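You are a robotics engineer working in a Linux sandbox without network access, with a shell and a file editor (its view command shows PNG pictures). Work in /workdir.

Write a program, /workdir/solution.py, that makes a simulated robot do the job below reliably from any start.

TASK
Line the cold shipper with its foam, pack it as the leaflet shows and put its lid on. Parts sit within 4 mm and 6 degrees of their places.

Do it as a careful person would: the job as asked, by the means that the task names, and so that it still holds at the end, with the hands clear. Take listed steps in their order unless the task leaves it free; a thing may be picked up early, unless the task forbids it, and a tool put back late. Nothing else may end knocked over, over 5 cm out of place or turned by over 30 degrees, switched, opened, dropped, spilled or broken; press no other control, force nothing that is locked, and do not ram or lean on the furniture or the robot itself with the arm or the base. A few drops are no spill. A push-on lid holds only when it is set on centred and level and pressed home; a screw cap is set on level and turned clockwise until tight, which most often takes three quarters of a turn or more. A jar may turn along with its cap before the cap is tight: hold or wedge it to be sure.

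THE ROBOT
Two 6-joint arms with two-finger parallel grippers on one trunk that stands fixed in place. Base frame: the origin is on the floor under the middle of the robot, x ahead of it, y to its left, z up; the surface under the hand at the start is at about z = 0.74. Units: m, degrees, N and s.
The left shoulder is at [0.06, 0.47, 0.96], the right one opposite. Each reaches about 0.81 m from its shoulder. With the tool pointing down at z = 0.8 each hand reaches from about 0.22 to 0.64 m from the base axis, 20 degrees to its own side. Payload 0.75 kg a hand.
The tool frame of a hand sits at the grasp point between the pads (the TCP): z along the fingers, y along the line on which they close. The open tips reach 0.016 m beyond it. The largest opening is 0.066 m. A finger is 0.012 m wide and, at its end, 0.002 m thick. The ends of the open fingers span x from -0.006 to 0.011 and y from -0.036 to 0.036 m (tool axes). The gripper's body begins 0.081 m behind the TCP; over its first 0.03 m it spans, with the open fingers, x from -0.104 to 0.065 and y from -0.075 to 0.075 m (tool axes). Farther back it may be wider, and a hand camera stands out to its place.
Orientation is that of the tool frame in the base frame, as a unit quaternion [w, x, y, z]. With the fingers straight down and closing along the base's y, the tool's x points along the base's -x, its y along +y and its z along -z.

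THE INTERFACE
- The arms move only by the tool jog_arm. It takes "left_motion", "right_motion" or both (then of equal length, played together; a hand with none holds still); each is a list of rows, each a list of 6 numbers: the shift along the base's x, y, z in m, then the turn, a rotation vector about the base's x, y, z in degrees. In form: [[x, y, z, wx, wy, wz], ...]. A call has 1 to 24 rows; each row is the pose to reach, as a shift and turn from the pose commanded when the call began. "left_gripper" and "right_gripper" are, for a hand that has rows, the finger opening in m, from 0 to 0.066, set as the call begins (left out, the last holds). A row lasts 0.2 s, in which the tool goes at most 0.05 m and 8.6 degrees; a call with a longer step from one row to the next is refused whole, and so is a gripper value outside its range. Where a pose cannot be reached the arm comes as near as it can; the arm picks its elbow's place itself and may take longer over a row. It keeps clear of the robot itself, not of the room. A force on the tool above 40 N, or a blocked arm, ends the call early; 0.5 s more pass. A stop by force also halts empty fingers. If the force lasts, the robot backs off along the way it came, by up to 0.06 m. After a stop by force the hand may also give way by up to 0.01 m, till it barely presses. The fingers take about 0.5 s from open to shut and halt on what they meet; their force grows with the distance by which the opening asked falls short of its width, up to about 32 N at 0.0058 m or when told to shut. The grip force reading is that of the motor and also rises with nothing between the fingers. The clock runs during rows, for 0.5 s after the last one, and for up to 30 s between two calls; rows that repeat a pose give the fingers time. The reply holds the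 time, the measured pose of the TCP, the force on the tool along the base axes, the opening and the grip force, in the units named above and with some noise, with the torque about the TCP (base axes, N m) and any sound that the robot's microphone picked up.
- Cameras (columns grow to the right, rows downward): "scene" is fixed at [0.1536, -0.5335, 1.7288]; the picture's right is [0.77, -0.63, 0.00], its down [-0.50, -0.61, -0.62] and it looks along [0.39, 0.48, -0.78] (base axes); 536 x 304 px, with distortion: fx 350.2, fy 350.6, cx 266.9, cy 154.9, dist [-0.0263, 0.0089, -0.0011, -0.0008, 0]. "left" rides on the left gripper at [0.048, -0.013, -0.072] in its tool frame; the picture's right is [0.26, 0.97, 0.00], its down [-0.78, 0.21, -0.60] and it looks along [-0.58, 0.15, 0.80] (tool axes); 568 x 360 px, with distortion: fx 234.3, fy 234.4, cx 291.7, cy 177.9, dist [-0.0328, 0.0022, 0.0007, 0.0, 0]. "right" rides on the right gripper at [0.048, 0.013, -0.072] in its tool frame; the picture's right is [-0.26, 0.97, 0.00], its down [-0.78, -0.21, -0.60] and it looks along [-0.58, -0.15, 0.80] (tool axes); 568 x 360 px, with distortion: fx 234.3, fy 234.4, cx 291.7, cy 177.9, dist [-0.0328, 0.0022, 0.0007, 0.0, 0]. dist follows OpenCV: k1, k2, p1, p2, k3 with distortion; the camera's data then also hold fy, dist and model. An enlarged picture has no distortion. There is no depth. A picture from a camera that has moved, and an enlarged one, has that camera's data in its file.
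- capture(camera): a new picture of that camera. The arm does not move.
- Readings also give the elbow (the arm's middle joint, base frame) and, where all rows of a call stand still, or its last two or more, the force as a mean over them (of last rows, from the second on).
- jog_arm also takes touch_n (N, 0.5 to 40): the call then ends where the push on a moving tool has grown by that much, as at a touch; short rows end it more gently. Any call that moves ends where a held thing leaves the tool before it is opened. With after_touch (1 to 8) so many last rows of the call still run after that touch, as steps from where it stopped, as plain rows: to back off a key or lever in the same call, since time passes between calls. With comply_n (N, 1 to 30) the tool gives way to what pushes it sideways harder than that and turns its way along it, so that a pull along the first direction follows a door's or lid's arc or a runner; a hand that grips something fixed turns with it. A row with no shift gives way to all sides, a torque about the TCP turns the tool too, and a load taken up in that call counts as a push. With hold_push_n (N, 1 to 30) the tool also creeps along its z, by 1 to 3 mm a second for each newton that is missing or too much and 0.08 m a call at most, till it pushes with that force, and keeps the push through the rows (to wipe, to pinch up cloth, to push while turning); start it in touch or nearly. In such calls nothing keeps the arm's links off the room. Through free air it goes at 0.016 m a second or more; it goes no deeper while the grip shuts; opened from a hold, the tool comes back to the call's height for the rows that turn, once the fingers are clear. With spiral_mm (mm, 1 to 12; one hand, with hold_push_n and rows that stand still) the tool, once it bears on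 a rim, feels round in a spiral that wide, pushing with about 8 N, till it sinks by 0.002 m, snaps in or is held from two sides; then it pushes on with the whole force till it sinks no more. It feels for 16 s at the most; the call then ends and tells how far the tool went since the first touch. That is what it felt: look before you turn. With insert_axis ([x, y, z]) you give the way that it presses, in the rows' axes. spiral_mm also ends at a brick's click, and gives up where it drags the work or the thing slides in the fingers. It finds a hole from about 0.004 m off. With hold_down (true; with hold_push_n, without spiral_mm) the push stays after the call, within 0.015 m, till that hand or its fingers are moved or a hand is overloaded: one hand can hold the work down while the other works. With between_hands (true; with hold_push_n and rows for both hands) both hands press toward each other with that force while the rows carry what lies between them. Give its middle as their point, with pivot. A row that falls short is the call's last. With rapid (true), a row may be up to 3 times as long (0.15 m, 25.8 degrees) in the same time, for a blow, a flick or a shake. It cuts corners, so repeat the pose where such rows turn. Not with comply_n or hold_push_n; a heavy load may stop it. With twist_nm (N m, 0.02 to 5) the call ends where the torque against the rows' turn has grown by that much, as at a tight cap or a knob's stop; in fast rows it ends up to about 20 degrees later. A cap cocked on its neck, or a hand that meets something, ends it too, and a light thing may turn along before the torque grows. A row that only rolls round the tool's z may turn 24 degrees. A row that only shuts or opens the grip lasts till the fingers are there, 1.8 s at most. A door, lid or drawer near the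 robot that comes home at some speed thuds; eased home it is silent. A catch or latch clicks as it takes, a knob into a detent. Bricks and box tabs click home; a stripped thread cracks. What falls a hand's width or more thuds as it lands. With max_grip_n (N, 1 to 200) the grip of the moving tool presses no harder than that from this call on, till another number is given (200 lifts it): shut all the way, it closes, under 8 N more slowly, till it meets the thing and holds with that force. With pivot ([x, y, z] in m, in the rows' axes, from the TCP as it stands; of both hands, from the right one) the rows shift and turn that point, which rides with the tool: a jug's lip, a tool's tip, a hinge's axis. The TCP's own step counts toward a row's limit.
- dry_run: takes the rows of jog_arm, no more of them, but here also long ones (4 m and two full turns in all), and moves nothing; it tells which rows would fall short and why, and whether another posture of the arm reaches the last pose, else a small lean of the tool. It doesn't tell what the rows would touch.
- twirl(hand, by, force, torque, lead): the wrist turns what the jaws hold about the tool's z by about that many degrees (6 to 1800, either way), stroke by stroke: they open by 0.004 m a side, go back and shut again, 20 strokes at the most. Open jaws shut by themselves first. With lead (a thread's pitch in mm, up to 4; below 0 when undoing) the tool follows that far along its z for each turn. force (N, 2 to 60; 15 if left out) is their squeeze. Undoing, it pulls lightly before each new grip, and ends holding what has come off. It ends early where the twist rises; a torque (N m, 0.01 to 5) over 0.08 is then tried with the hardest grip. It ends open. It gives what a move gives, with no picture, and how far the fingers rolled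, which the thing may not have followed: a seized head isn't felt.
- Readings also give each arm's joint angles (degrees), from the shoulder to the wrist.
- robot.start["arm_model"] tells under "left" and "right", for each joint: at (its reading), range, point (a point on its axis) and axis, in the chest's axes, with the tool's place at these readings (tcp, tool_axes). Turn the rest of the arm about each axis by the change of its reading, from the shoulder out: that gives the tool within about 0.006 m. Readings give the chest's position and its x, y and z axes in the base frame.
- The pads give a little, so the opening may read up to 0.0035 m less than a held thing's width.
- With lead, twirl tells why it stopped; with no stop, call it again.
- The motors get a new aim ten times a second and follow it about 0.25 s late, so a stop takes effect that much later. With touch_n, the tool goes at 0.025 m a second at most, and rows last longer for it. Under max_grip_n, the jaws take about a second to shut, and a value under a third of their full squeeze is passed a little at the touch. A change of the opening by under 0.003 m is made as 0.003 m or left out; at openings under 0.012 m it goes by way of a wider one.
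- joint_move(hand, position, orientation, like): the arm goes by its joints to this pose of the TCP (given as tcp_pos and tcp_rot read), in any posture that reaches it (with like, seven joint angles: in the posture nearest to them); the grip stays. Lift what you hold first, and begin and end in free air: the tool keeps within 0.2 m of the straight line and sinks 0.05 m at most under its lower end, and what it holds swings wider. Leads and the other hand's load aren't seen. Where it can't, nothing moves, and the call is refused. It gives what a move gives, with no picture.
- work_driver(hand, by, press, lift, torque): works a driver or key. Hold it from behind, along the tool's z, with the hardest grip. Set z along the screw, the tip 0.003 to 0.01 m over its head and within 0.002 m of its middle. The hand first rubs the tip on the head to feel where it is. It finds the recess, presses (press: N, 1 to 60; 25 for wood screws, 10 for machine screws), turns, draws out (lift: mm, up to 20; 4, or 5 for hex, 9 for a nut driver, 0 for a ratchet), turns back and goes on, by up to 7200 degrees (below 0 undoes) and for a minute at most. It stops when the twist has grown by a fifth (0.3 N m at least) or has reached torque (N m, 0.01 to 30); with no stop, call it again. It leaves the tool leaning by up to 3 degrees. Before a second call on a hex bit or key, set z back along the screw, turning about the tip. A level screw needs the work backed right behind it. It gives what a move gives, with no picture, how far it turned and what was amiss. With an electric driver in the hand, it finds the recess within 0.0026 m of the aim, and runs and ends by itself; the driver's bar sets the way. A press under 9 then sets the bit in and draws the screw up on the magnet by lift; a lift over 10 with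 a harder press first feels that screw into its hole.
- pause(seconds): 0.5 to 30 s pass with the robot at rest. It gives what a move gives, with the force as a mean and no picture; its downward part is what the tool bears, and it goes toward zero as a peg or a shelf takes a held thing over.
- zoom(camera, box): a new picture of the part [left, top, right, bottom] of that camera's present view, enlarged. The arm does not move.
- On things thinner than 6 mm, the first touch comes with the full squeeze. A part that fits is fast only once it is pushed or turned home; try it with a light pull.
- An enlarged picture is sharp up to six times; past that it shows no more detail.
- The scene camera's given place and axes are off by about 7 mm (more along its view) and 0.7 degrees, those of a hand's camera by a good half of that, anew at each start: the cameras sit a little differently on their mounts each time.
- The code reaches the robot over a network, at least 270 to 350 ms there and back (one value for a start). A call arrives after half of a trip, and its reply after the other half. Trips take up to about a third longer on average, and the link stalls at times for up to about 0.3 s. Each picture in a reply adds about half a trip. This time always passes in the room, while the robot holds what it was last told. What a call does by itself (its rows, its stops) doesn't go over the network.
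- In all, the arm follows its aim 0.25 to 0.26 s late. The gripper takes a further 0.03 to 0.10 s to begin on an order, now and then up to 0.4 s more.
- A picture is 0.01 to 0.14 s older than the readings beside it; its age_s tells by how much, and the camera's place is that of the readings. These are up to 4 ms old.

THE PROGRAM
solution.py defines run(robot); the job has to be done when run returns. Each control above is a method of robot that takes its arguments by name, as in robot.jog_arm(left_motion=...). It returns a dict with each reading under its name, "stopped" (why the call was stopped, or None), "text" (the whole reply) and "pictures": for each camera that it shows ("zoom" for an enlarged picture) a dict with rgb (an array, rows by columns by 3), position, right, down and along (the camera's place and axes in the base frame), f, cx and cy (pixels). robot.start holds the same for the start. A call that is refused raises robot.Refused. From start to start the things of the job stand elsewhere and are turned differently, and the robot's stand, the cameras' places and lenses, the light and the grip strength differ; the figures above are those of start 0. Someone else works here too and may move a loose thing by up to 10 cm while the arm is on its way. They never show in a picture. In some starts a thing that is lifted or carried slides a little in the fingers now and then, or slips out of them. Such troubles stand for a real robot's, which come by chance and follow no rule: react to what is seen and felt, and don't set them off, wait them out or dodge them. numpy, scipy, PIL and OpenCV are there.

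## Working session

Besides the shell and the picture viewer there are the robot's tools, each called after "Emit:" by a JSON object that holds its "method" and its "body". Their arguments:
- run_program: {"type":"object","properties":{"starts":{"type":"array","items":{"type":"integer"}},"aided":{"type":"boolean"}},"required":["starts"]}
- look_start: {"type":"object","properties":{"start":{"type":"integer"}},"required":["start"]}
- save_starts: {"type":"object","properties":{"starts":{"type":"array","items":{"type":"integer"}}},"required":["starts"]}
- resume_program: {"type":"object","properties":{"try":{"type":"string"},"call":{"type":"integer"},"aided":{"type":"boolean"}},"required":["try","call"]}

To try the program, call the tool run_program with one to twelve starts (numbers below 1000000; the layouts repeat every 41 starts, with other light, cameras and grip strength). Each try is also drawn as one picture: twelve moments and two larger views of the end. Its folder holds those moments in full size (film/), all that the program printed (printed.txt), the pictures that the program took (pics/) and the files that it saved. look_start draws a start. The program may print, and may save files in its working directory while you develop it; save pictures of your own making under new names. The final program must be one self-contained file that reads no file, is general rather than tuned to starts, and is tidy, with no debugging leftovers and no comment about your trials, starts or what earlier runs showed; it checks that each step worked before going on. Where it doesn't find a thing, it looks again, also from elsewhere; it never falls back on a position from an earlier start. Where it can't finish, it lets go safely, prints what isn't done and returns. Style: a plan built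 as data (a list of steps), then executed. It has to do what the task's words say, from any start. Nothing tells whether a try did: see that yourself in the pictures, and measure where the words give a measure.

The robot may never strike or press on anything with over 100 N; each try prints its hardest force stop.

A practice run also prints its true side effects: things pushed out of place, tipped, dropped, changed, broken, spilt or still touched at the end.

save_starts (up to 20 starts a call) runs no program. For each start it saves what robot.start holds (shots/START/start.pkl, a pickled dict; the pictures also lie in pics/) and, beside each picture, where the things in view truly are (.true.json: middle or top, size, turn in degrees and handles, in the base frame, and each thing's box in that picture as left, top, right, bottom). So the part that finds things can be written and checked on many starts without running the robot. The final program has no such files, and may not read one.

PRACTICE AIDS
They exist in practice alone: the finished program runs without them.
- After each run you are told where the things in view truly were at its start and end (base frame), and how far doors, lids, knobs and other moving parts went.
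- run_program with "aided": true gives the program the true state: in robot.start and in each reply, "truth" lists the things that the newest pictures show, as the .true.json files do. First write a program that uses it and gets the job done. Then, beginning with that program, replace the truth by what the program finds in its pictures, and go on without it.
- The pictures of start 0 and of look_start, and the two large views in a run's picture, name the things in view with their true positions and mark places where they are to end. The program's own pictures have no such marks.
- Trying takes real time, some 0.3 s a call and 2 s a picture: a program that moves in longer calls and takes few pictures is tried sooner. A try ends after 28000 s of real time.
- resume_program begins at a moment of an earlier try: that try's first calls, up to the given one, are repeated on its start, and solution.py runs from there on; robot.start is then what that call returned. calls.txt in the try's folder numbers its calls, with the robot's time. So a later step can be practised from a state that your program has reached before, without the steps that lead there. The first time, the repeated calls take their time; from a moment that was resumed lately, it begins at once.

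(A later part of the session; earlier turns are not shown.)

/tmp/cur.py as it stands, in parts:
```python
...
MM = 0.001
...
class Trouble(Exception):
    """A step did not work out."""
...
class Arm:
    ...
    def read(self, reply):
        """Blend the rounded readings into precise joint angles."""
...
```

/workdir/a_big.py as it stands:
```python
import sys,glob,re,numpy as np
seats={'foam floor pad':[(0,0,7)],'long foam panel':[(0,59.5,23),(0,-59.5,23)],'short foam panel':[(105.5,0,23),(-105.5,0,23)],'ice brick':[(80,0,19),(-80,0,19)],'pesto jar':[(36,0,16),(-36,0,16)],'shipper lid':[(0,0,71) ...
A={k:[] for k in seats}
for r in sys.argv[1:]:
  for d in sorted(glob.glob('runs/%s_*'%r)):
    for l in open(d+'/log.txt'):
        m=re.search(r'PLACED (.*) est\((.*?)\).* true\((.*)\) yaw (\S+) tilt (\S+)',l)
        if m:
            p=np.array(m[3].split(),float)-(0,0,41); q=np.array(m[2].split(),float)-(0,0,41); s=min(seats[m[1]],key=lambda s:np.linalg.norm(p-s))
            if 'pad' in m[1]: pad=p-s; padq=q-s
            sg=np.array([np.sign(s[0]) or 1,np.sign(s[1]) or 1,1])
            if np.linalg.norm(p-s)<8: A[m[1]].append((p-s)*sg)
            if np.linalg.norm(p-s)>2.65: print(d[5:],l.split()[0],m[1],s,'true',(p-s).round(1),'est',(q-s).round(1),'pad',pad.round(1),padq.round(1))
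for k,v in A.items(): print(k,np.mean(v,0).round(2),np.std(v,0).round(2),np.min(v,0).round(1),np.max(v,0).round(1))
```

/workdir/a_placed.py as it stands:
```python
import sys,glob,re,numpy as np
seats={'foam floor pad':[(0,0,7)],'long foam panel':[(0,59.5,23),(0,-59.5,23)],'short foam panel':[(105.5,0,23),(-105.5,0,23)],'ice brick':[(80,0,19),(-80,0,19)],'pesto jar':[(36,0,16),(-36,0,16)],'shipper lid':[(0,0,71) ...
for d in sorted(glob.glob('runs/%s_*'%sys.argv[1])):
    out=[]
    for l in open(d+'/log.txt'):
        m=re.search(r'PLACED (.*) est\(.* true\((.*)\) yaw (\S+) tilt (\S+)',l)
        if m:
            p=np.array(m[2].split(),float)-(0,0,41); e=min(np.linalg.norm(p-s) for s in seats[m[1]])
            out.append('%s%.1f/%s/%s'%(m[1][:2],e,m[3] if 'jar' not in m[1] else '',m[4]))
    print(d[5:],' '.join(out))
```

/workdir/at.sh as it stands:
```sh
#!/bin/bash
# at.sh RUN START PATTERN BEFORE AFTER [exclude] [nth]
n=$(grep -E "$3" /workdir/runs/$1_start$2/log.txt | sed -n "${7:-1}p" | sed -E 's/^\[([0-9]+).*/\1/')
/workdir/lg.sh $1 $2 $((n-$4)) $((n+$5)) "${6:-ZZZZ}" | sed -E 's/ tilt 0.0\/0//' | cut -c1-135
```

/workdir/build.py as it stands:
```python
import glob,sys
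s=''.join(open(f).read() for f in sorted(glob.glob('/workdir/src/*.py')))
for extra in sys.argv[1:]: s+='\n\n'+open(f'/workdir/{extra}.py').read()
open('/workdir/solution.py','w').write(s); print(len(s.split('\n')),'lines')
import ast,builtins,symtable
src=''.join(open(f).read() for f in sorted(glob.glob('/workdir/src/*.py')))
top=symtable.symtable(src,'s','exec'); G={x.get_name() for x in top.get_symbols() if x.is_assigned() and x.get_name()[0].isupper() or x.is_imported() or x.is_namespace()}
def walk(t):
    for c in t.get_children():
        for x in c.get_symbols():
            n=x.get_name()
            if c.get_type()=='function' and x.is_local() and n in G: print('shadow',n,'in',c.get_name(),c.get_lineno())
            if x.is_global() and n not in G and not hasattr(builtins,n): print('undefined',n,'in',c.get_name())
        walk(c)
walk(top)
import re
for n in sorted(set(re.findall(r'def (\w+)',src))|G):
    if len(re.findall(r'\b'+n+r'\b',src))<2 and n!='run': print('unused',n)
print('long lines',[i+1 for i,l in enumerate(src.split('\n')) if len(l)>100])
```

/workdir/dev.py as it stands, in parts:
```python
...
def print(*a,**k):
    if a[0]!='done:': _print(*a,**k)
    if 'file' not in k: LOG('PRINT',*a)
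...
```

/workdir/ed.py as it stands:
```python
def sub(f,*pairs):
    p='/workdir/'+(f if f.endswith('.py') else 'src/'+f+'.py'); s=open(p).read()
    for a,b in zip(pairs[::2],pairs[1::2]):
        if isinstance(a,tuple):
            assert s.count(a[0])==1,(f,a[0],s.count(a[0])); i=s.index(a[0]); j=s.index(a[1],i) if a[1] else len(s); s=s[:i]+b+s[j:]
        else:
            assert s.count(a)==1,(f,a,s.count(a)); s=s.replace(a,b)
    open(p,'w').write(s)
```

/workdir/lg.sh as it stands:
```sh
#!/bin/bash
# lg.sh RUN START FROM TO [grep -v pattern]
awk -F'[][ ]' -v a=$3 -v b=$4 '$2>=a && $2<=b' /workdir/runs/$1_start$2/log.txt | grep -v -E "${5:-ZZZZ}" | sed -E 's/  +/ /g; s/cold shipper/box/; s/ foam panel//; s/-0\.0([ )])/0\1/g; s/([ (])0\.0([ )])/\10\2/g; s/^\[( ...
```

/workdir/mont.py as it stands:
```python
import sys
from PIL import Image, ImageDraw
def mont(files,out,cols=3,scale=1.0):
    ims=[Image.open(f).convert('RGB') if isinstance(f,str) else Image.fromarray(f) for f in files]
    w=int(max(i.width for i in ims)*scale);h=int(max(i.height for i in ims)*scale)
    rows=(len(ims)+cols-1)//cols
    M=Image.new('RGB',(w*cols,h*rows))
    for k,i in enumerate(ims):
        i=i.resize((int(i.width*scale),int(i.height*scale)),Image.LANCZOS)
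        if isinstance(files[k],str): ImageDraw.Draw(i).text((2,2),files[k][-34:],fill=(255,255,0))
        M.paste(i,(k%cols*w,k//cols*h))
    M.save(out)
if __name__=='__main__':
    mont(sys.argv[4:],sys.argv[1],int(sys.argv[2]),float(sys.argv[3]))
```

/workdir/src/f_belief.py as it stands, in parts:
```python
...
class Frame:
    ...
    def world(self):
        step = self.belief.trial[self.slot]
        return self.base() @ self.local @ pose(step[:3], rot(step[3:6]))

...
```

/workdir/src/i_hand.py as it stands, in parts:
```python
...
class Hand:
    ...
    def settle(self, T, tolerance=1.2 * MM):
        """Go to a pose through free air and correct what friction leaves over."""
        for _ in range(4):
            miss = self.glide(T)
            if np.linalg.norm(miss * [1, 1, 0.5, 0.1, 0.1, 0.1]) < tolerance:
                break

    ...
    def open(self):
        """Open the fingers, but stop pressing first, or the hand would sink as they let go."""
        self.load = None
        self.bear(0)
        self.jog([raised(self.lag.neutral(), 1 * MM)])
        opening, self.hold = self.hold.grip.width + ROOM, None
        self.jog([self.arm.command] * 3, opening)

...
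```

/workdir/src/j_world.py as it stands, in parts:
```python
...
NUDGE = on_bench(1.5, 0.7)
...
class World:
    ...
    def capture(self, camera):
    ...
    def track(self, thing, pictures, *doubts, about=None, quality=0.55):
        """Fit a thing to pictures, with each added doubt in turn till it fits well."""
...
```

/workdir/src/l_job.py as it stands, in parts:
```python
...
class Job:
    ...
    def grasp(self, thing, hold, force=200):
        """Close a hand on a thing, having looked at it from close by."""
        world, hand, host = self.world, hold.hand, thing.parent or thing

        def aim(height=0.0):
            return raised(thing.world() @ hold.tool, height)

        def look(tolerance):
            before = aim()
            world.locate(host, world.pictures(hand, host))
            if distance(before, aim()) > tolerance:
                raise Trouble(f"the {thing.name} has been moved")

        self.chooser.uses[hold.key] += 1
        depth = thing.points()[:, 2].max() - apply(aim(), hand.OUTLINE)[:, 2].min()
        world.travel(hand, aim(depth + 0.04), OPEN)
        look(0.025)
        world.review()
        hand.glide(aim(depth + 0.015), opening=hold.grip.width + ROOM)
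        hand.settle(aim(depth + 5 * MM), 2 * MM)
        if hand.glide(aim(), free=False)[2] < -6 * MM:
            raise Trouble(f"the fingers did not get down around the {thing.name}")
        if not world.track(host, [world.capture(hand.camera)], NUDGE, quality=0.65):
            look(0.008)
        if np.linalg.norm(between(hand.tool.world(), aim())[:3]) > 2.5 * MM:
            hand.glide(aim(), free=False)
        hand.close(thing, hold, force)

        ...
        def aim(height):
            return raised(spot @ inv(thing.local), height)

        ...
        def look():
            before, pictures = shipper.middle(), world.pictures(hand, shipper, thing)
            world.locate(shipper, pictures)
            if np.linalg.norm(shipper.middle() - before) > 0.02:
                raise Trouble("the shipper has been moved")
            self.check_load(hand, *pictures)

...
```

```bash
cd /workdir && python3 a_placed.py 032 | cut -c1-200; python3 a_rls.py | tail -2; python3 a_big.py 032 | cut -c1-170 | head -30; ./at.sh 032 95 "did not get down" 14 4 "fit (ice|pesto|shipper lid)|mem"; grep "GRASP\|PRINT\|PLACED" runs/032_start87/log.txt | cut -c1-100 | sed -n 14,40p
```

```text
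032_start101 fo1.0/0/0 lo1.1/0/0 lo1.1/1/0 sh1.7/0/0 sh0.7/0/0 ic0.5/0/0 ic1.3/0/0 pe0.4//0 pe0.7//0 sh1.0/1/0
032_start102 fo0.9/0/0 lo1.6/0/0 lo1.6/0/0 sh1.3/0/0 sh0.9/0/0 ic2.9/1/0 ic1.6/0/0 pe1.7//0 pe1.7//0 sh1.0/0/0
032_start107 fo0.0/0/0 lo0.4/0/0 lo1.2/0/0 sh0.8/1/0 sh0.6/1/0 ic0.2/0/0 ic0.2/0/0 pe2.1//0 pe0.1//0 sh1.4/1/0
032_start82 fo0.0/0/0 lo1.2/0/0 lo0.2/0/0 sh1.9/0/0 sh1.1/0/0 ic1.6/0/0 ic0.5/0/0 pe0.9//0 pe0.7//0 sh1.0/0/0
032_start86 fo0.9/0/0 lo0.4/0/0 lo0.4/0/0 sh2.3/1/0 sh1.1/0/0 ic0.9/0/0 ic1.3/0/0 pe1.2//0 pe0.4//0 sh0.9/1/0
032_start87 fo1.0/0/0 lo0.5/0/0 lo1.5/0/0 sh0.5/0/0 sh0.5/0/0 ic1.2/0/0 ic0.6/-1/0 pe0.6//0 pe0.7//0 sh1.0/0/0
032_start88 fo0.9/0/0 lo0.5/0/0 lo1.0/0/0 sh0.4/0/0 sh0.4/0/0 ic1.1/0/0 ic1.1/-1/0 pe1.0//0 pe1.0//0 sh0.9/0/0
032_start91 fo0.0/0/0 lo2.0/0/0 lo1.1/0/0 sh1.4/1/0 sh1.4/0/0 ic0.2/0/0 ic0.9/1/0 pe1.7//0 pe0.7//0 sh1.0/0/0
032_start94 fo1.0/0/0 lo0.5/0/0 lo1.1/0/0 sh0.5/0/0 sh1.7/0/0 ic2.4/1/0 ic2.2/1/0 pe2.2//0 pe1.4//0 sh0.0/0/0
032_start95 fo1.0/0/0 lo1.2/0/0 lo0.6/0/0 sh1.6/1/0 sh1.6/0/0 ic1.2/1/0 ic0.4/0/0 pe1.0//0 pe1.1//0 sh2.3/0/0
032_start96 fo0.0/0/0 lo0.4/0/0 lo0.6/0/0 sh1.1/0/0 sh1.0/0/0 ic0.1/1/0 ic1.0/0/0 pe0.6//0 pe0.4//0 sh1.4/0/0
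032_start98 fo1.0/0/0 lo1.1/1/0 lo1.3/0/0 sh0.9/1/0 sh0.2/0/0 ic1.7/0/0 ic0.3/0/0 pe1.1//0 pe0.1//0 sh1.4/0/0
031 [-3.7 -2.4 -0.9  1.2  3.4]
032 [-2.5 -1.4 -0.2  1.7  2. ]
032_start102 [304 ice brick (80, 0, 19) true [-0.2  2.9  0. ] est [-0.4  1.1  0.8] pad [-0.3 -0.9  0. ] [ 0.6 -1.   0. ]
foam floor pad [0.21 0.12 0.  ] [0.46 0.62 0.  ] [-0.3 -1.   0. ] [1. 1. 0.]
long foam panel [-0.04  0.05  0.  ] [0.78 0.7  0.  ] [-1.9 -1.5  0. ] [1.2 1.  0. ]
short foam panel [0.13 0.2  0.  ] [0.68 0.95 0.  ] [-1.5 -1.4  0. ] [1.4 2.3 0. ]
ice brick [-0.05  0.24  0.  ] [0.74 1.04 0.  ] [-2.  -1.3  0. ] [1.4 2.9 0. ]
pesto jar [0.11 0.08 0.  ] [0.78 0.82 0.  ] [-1.  -1.5  0. ] [2.  1.9 0. ]
shipper lid [ 0.27 -0.39  0.  ] [0.92 0.66 0.  ] [-2.1 -1.2  0. ] [1.1 0.9 0. ]
46 glide r (317 -92 863) by (0 0 55) miss (-0.1 0.5 1.3 0.1 0 0.0) F (0 0 -6) w29.4
49 fit box [r31, s32, l33] q0.96 w0.96 s63 z4.0 d(0 2.0 0 0 0 -0.2) err(1.2 -1.2 0) yaw 0.4
49 GRASP foam floor pad left (0.352 0.305 0.812) head -5 lean 0 w12
50 glide l (352 305 884) by (74 -73 -167) miss (-0.1 -0.4 -1.6 0.1 0.1 -0.1) F (-6 3 1) w65.9
52 fit foam floor pad [l34, s35] q0.94 w0.93 s76 z2.3 d(0 0.4 0 0.0 0 0) err(1.3 0.5 0) yaw -0.2
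55 fit box [s36, l37, r38] q0.91 w0.88 s58 z4.7 d(0.3 -0.8 0 0 0 0.0) err(1.8 -0.8 0) yaw 0.4
55 fit foam floor pad [s36, l37, r38] q0.95 w0.93 s87 z3.7 d(0 -0.6 0 0.0 0 0) err(0.1 0.3 0) yaw -0.1
56 glide l (351 305 859) by (-1 1 -26) miss (-0.4 -0.3 -0.2 0.1 0 -0.1) F (0 -2 3) w38.1
57 glide l (351 305 849) by (-0 -0 -10) miss (0.1 -0.2 0.3 0.1 0 -0.1) F (1 -0 3) w38.1
58 glide l (351 305 812) by (0 -0 -37) miss (-0.7 0.3 -6.0 0.3 0.4 0.5) F (-3 2 21) w38.1
58 PRINT trouble: the fingers did not get down around the foam floor pad
59 glide l (352 305 874) by (0 0 56) miss (-0.6 -1.1 -0.3 -0.3 0 0.2) F (-1 -0 -5) w38.1
60 glide r (316 -91 867) by (0 0 4) miss (0.1 0 1.4 0 0 0) F (0 -0 -5) w29.4
60 GRASP foam floor pad left (0.351 0.305 0.812) head -5 lean 0 w12
61 glide l (351 305 884) by (-1 -1 9) miss (-0.8 -0.5 0.6 -0.1 0.2 0) F (1 1 -5) w65.9
[320 531] PLACED ice brick est(80.4 0.4 60.2) yaw 0.1 tilt 0.3 true(81.0 0.6 60.0) yaw 0 tilt 0
[320 531] GRASP ice brick right (0.462 -0.172 0.804) head 14 lean 0 w22
[348 577] GRASP ice brick left (0.380 -0.078 0.835) head -91 lean 20 w17
[410 676] PLACED ice brick est(-79.5 -0.0 60.5) yaw -0.3 tilt 0.5 true(-80.0 -0.6 60.0) yaw -1 tilt 
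[410 676] GRASP pesto jar right (0.404 -0.310 0.816) head 2 lean 0 w54
[439 732] GRASP pesto jar left (0.349 -0.065 0.816) head -75 lean 10 w54
[476 794] PLACED pesto jar est(36.5 -0.4 56.0) yaw 14.8 tilt 0.8 true(36.0 -0.6 57.0) yaw 10 tilt 0
[476 794] PRINT trouble: there is no spot to set the pesto jar down on
[476 794] GRASP cold shipper left (0.352 0.150 0.816) head -90 lean 10 w22
[494 837] GRASP pesto jar right (0.492 -0.258 0.816) head -14 lean 10 w54
[512 868] PRINT trouble: stopped in row 5 (right hand): the held thing left the tool; the commanded 
[533 910] GRASP pesto jar right (0.492 -0.274 0.816) head -19 lean 10 w54
[574 972] PLACED pesto jar est(-35.4 -0.1 55.9) yaw 15.8 tilt 0.9 true(-36.0 -0.7 57.0) yaw 13 tilt 
[574 972] GRASP shipper lid right (0.628 -0.245 0.794) head 86 lean 20 w16
[589 989] PRINT trouble: the shipper lid has been moved
[590 994] GRASP shipper lid right (0.624 -0.305 0.794) head 87 lean 10 w16
[631 1042] PLACED shipper lid est(0.6 -0.7 112.3) yaw 0.3 tilt 0.2 true(1.0 -0.1 112.0) yaw 0 tilt 0
[632 1048] PRINT done: lay the floor pad in
[632 1048] PRINT done: stand the first long panel in
[632 1048] PRINT done: stand the second long panel in
[632 1048] PRINT done: stand the first short panel in
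[632 1048] PRINT done: stand the second short panel in
[632 1048] PRINT done: put the first ice brick in its slot
[632 1048] PRINT done: put the second ice brick in its slot
[632 1048] PRINT done: put the first jar in its pocket
[632 1048] PRINT done: put the second jar in its pocket
[632 1048] PRINT done: put the lid on
```

```bash
cd /workdir && ./lg.sh 032 95 61 80 "fit (ice|pesto|shipper lid|cold)|mem" | cut -c1-140; d=runs/032_start95/v; python3 mont.py m.png 3 0.9 $d/037.jpg $d/039.jpg $d/040.jpg
```

```text
61 glide l (351 305 884) by (-1 -1 9) miss (-0.8 -0.5 0.6 -0.1 0.2 0) F (1 1 -5) w65.9
63 fit foam floor pad [l39, s40] q0.12 w0.10 s10 z3.2 BAD d(2.1 0.1 0 0 0 -0.4) err(-17.7 -41.7 0) yaw 0.5 tilt 0.0/0
63 fit foam floor pad [l39, s40] q0.90 w0.87 s74 z4.3 d(-40.7 15.1 0 0 0 -0.9) err(0.9 -0.4 0) yaw 0.1 tilt 0.0/0
63 PRINT trouble: the foam floor pad has been moved
63 GRASP foam floor pad left (0.370 0.344 0.812) head -6 lean 0 w12
64 glide l (370 344 884) by (19 40 1) miss (0.2 -0.9 0.1 0.1 -0.2 -0.2) F (-6 2 -0) w65.9
66 fit foam floor pad [l41, s42] q0.91 w0.89 s74 z1.3 d(0 -0.4 0 0.0 0 0.0) err(0.5 -0.3 0) yaw 0.1 tilt 0.0/0
69 fit foam floor pad [s43, l44, r45] q0.93 w0.92 s85 z3.5 d(-0.4 -0.2 0 0.0 0 0.1) err(0.6 0.3 0) yaw 0.4 tilt 0.0/0
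70 glide l (370 345 859) by (-1 -1 -25) miss (-0.3 0.2 -0.2 0.2 0.2 -0.1) F (1 0 2) w38.1
71 glide l (370 345 849) by (-0 0 -10) miss (0.9 -1.0 2.1 -0.1 -0.2 0.1) F (-2 -0 1) w38.1
72 glide l (370 345 812) by (1 -1 -35) miss (0 1.2 0 -0.1 0 0.8) F (2 1 3) w38.1
73 fit foam floor pad [l46] q0.86 w0.83 s34 z2.3 d(-0.1 2.1 0 0 0.0 -0.2) err(3.1 0.2 0) yaw 0.2 tilt 0.0/0
74 glide l (372 345 812) by (2 1 1) miss (0.8 1.1 0.7 0 0 0.2) F (-6 1 2) w38.1
76 glide l (372 344 837) by (0 0 25) miss (-0.7 -0.5 -0.5 -0.1 0 -0.2) F (0 -1 -5) w5.9
77 glide r (290 -270 1000) by (-27 -179 134) miss (-0.1 0 1.0 0.1 -0.4 -0.3) F (-0 1 -6) w65.9
78 glide l (372 344 930) by (0 0 91) miss (1.0 -0.9 0.4 -0.1 -0.2 -0.1) F (0 -2 -5) w5.9
80 glide l (325 26 929) by (-47 -319 -0) miss (-1.5 0.1 -0.1 0.1 -0.2 0.4) F (-6 10 -1) w5.9
```

View /workdir/m.png

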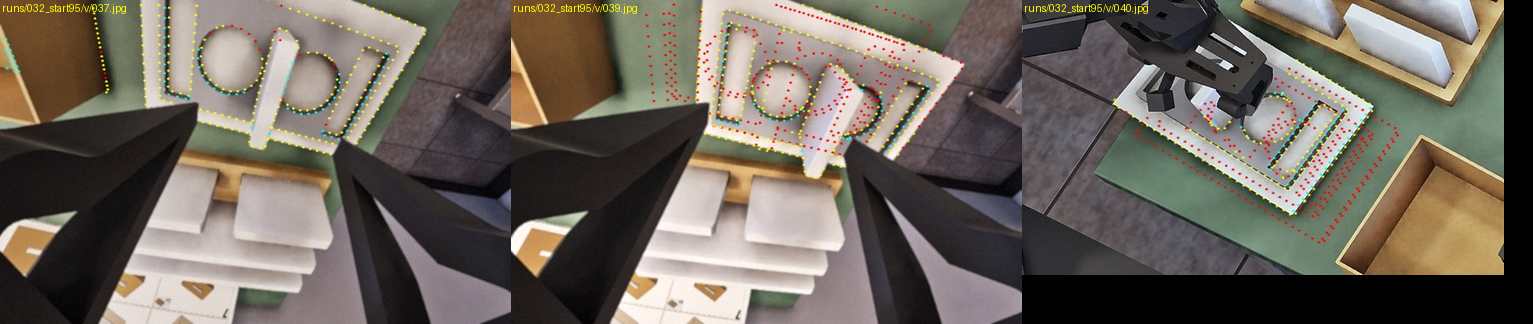

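```bash
cd /workdir && python3 - <<'EOF'
import glob,collections
C=collections.Counter()
for f in sorted(glob.glob('runs/0[2-3]*_start*/log.txt')):
    L=open(f).read().split('\n')
    for i,l in enumerate(L):
        if 'PRINT trouble' in l and ('moved' in l or 'get down' in l or 'not close' in l):
            j=i
            while 'GRASP' not in L[j]: j-=1
            n=sum(' glide '+('l' if ' left ' in L[j] else 'r') in x for x in L[j:i])
            C[(n,l.split('trouble')[1][:60])]+=1
for k,v in sorted(C.items()): print(k,v)
EOF
```

```text
(1, ': the cold shipper has been moved') 3
(1, ': the foam floor pad has been moved') 4
(1, ': the long foam panel has been moved') 1
(1, ': the pesto jar has been moved') 6
(2, ': the foam floor pad has been moved') 3
(2, ': the ice brick has been moved') 1
(2, ': the pesto jar has been moved') 3
(2, ': the shipper lid has been moved') 1
(4, ': the cold shipper has been moved') 2
(4, ': the fingers did not close on the long foam panel') 8
(4, ': the fingers did not get down around the foam floor pad') 1
(4, ': the pesto jar has been moved') 1
(5, ': the fingers did not get down around the ice brick') 4
(5, ': the shipper lid has been moved') 1
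```

```bash
cd /workdir && grep -c "get down around the ice" runs/0[2-3]*/printed.txt | grep -v ":0"; python3 - <<'EOF'
import glob,collections
for f in sorted(glob.glob('runs/0[2-3]*_start*/log.txt')):
    L=open(f).read().split('\n')
    for i,l in enumerate(L):
        if 'PRINT trouble' in l and ('moved' in l):
            j=i
            while 'GRASP' not in L[j]: j-=1
            n=sum(' glide '+('l' if ' left ' in L[j] else 'r') in x for x in L[j:i])
            if n>=4:
                print(f); print('\n'.join(x[:110] for x in L[j:i+1] if 'glide' in x or 'GRASP' in x or 'PRINT' in x))
EOF
```

```text
runs/021_start27/printed.txt:4
runs/025_start15/log.txt
[19 43] GRASP cold shipper right (0.526 -0.119 0.808) head 12 lean 20 w3
[20 52]  glide r (526 -119 881) by (229 87 -169) miss (-0.6 0.7 -0.4 -0.1 0.1 0.1) F (-9 -8 1) w65.9
[26 58]  glide r (523 -120 856) by (-8 6 -27) miss (0.6 0.4 -0.1 0.1 -0.1 0.3) F (1 0 3) w29.2
[27 59]  glide r (523 -120 846) by (1 0 -10) miss (0.0 0.6 1.0 0.2 -0.1 0.2) F (1 -2 3) w29.2
[28 61]  glide r (523 -120 808) by (0 1 -37) miss (0.6 -1.0 -0.3 -0.2 0.1 0.0) F (1 1 3) w29.2
[33 61] PRINT trouble: the cold shipper has been moved
runs/027_start70/log.txt
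[411 673] GRASP pesto jar right (0.357 -0.216 0.816) head -2 lean 0 w54
[412 685]  glide r (357 -216 877) by (66 -68 -123) miss (1.0 -0.8 -0.7 -0.3 -0.1 -0.3) F (-6 -4 -0) w65.5
[413 688]  glide l (290 70 1000) by (-144 -52 106) miss (-0.8 -0.3 1.2 -0.1 -0.2 -0.0) F (4 -10 1) w65.9
[419 694]  glide r (357 -216 852) by (1 0 -27) miss (-0.2 -0.5 0.3 0.3 0.3 0.2) F (2 -0 3) w65.5
[420 695]  glide r (357 -216 842) by (-0 -1 -10) miss (-0.4 -0.4 0.8 0.1 -0.0 0.1) F (1 2 3) w65.5
[421 697]  glide r (357 -216 816) by (-0 -0 -25) miss (0.9 0.4 0.4 0.1 -0.2 -0.0) F (1 1 4) w65.5
[427 697] PRINT trouble: the pesto jar has been moved
runs/031_start100/log.txt
[19 43] GRASP cold shipper left (0.386 0.056 0.808) head -27 lean 0 w3
[20 52]  glide l (386 56 878) by (83 -143 -171) miss (0.8 0.0 -0.5 0.1 -0.0 0.1) F (-7 9 -0) w66.0
[21 55]  glide r (290 -150 1000) by (-2 52 -51) miss (-1.5 -0.5 -0.9 -0.2 0.1 -0.0) F (0 1 4) w66.0
[27 60]  glide l (386 59 853) by (3 3 -29) miss (-0.4 1.4 -1.4 0.1 0.0 0.0) F (1 -1 3) w29.0
[28 62]  glide l (386 59 843) by (-0 1 -11) miss (0.3 0.5 -0.9 0.1 -0.1 0.2) F (0 -1 3) w29.0
[29 64]  glide l (386 59 808) by (0 1 -36) miss (-0.4 0.3 0.5 0.2 0.2 -0.2) F (1 -2 2) w29.0
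[34 64] PRINT trouble: the cold shipper has been moved
runs/032_start87/log.txt
[574 972] GRASP shipper lid right (0.628 -0.245 0.794) head 86 lean 20 w16
[575 979]  glide r (628 -245 893) by (210 -221 -2) miss (-1.2 1.2 -1.1 0.5 -0.4 -0.2) F (-18 -4 -2) w66.1
[576 980]  glide r (628 -245 855) by (-1 1 -39) miss (0.1 0.5 3.1 0.2 -0.2 0.1) F (10 3 1) w66.1
[583 986]  glide r (629 -246 830) by (2 -2 -18) miss (-0.0 -0.2 -1.8 -0.0 0.1 0.0) F (-18 -4 1) w42.2
[584 987]  glide r (629 -246 820) by (-0 -0 -12) miss (-0.3 0.1 -2.1 0.0 0.3 -0.0) F (3 1 3) w42.2
[585 989]  glide r (629 -246 794) by (-0 0 -28) miss (0.3 0.5 -0.8 0.1 0.2 -0.1) F (3 1 3) w42.2
[589 989] PRINT trouble: the shipper lid has been moved
```

```bash
cd /workdir && python3 - <<'EOF'
from ed import sub
sub('src/l_job.py','''                raise Trouble(f"the {thing.name} has been moved")

        self.chooser''','''                raise Trouble(f"the {thing.name} has been moved")

        def glance():
            if not world.track(host, [world.capture(hand.camera)], NUDGE, quality=0.65):
                look(0.008)

        self.chooser''',
'''        hand.settle(aim(depth + 5 * MM), 2 * MM)
''','''        hand.settle(aim(depth + 5 * MM), 2 * MM)
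        glance()
''',
'''        if not world.track(host, [world.capture(hand.camera)], NUDGE, quality=0.65):
            look(0.008)
        if np''','''        glance()
        if np''')
EOF
python3 build.py dev
```

```text
2131 lines
long lines []
```

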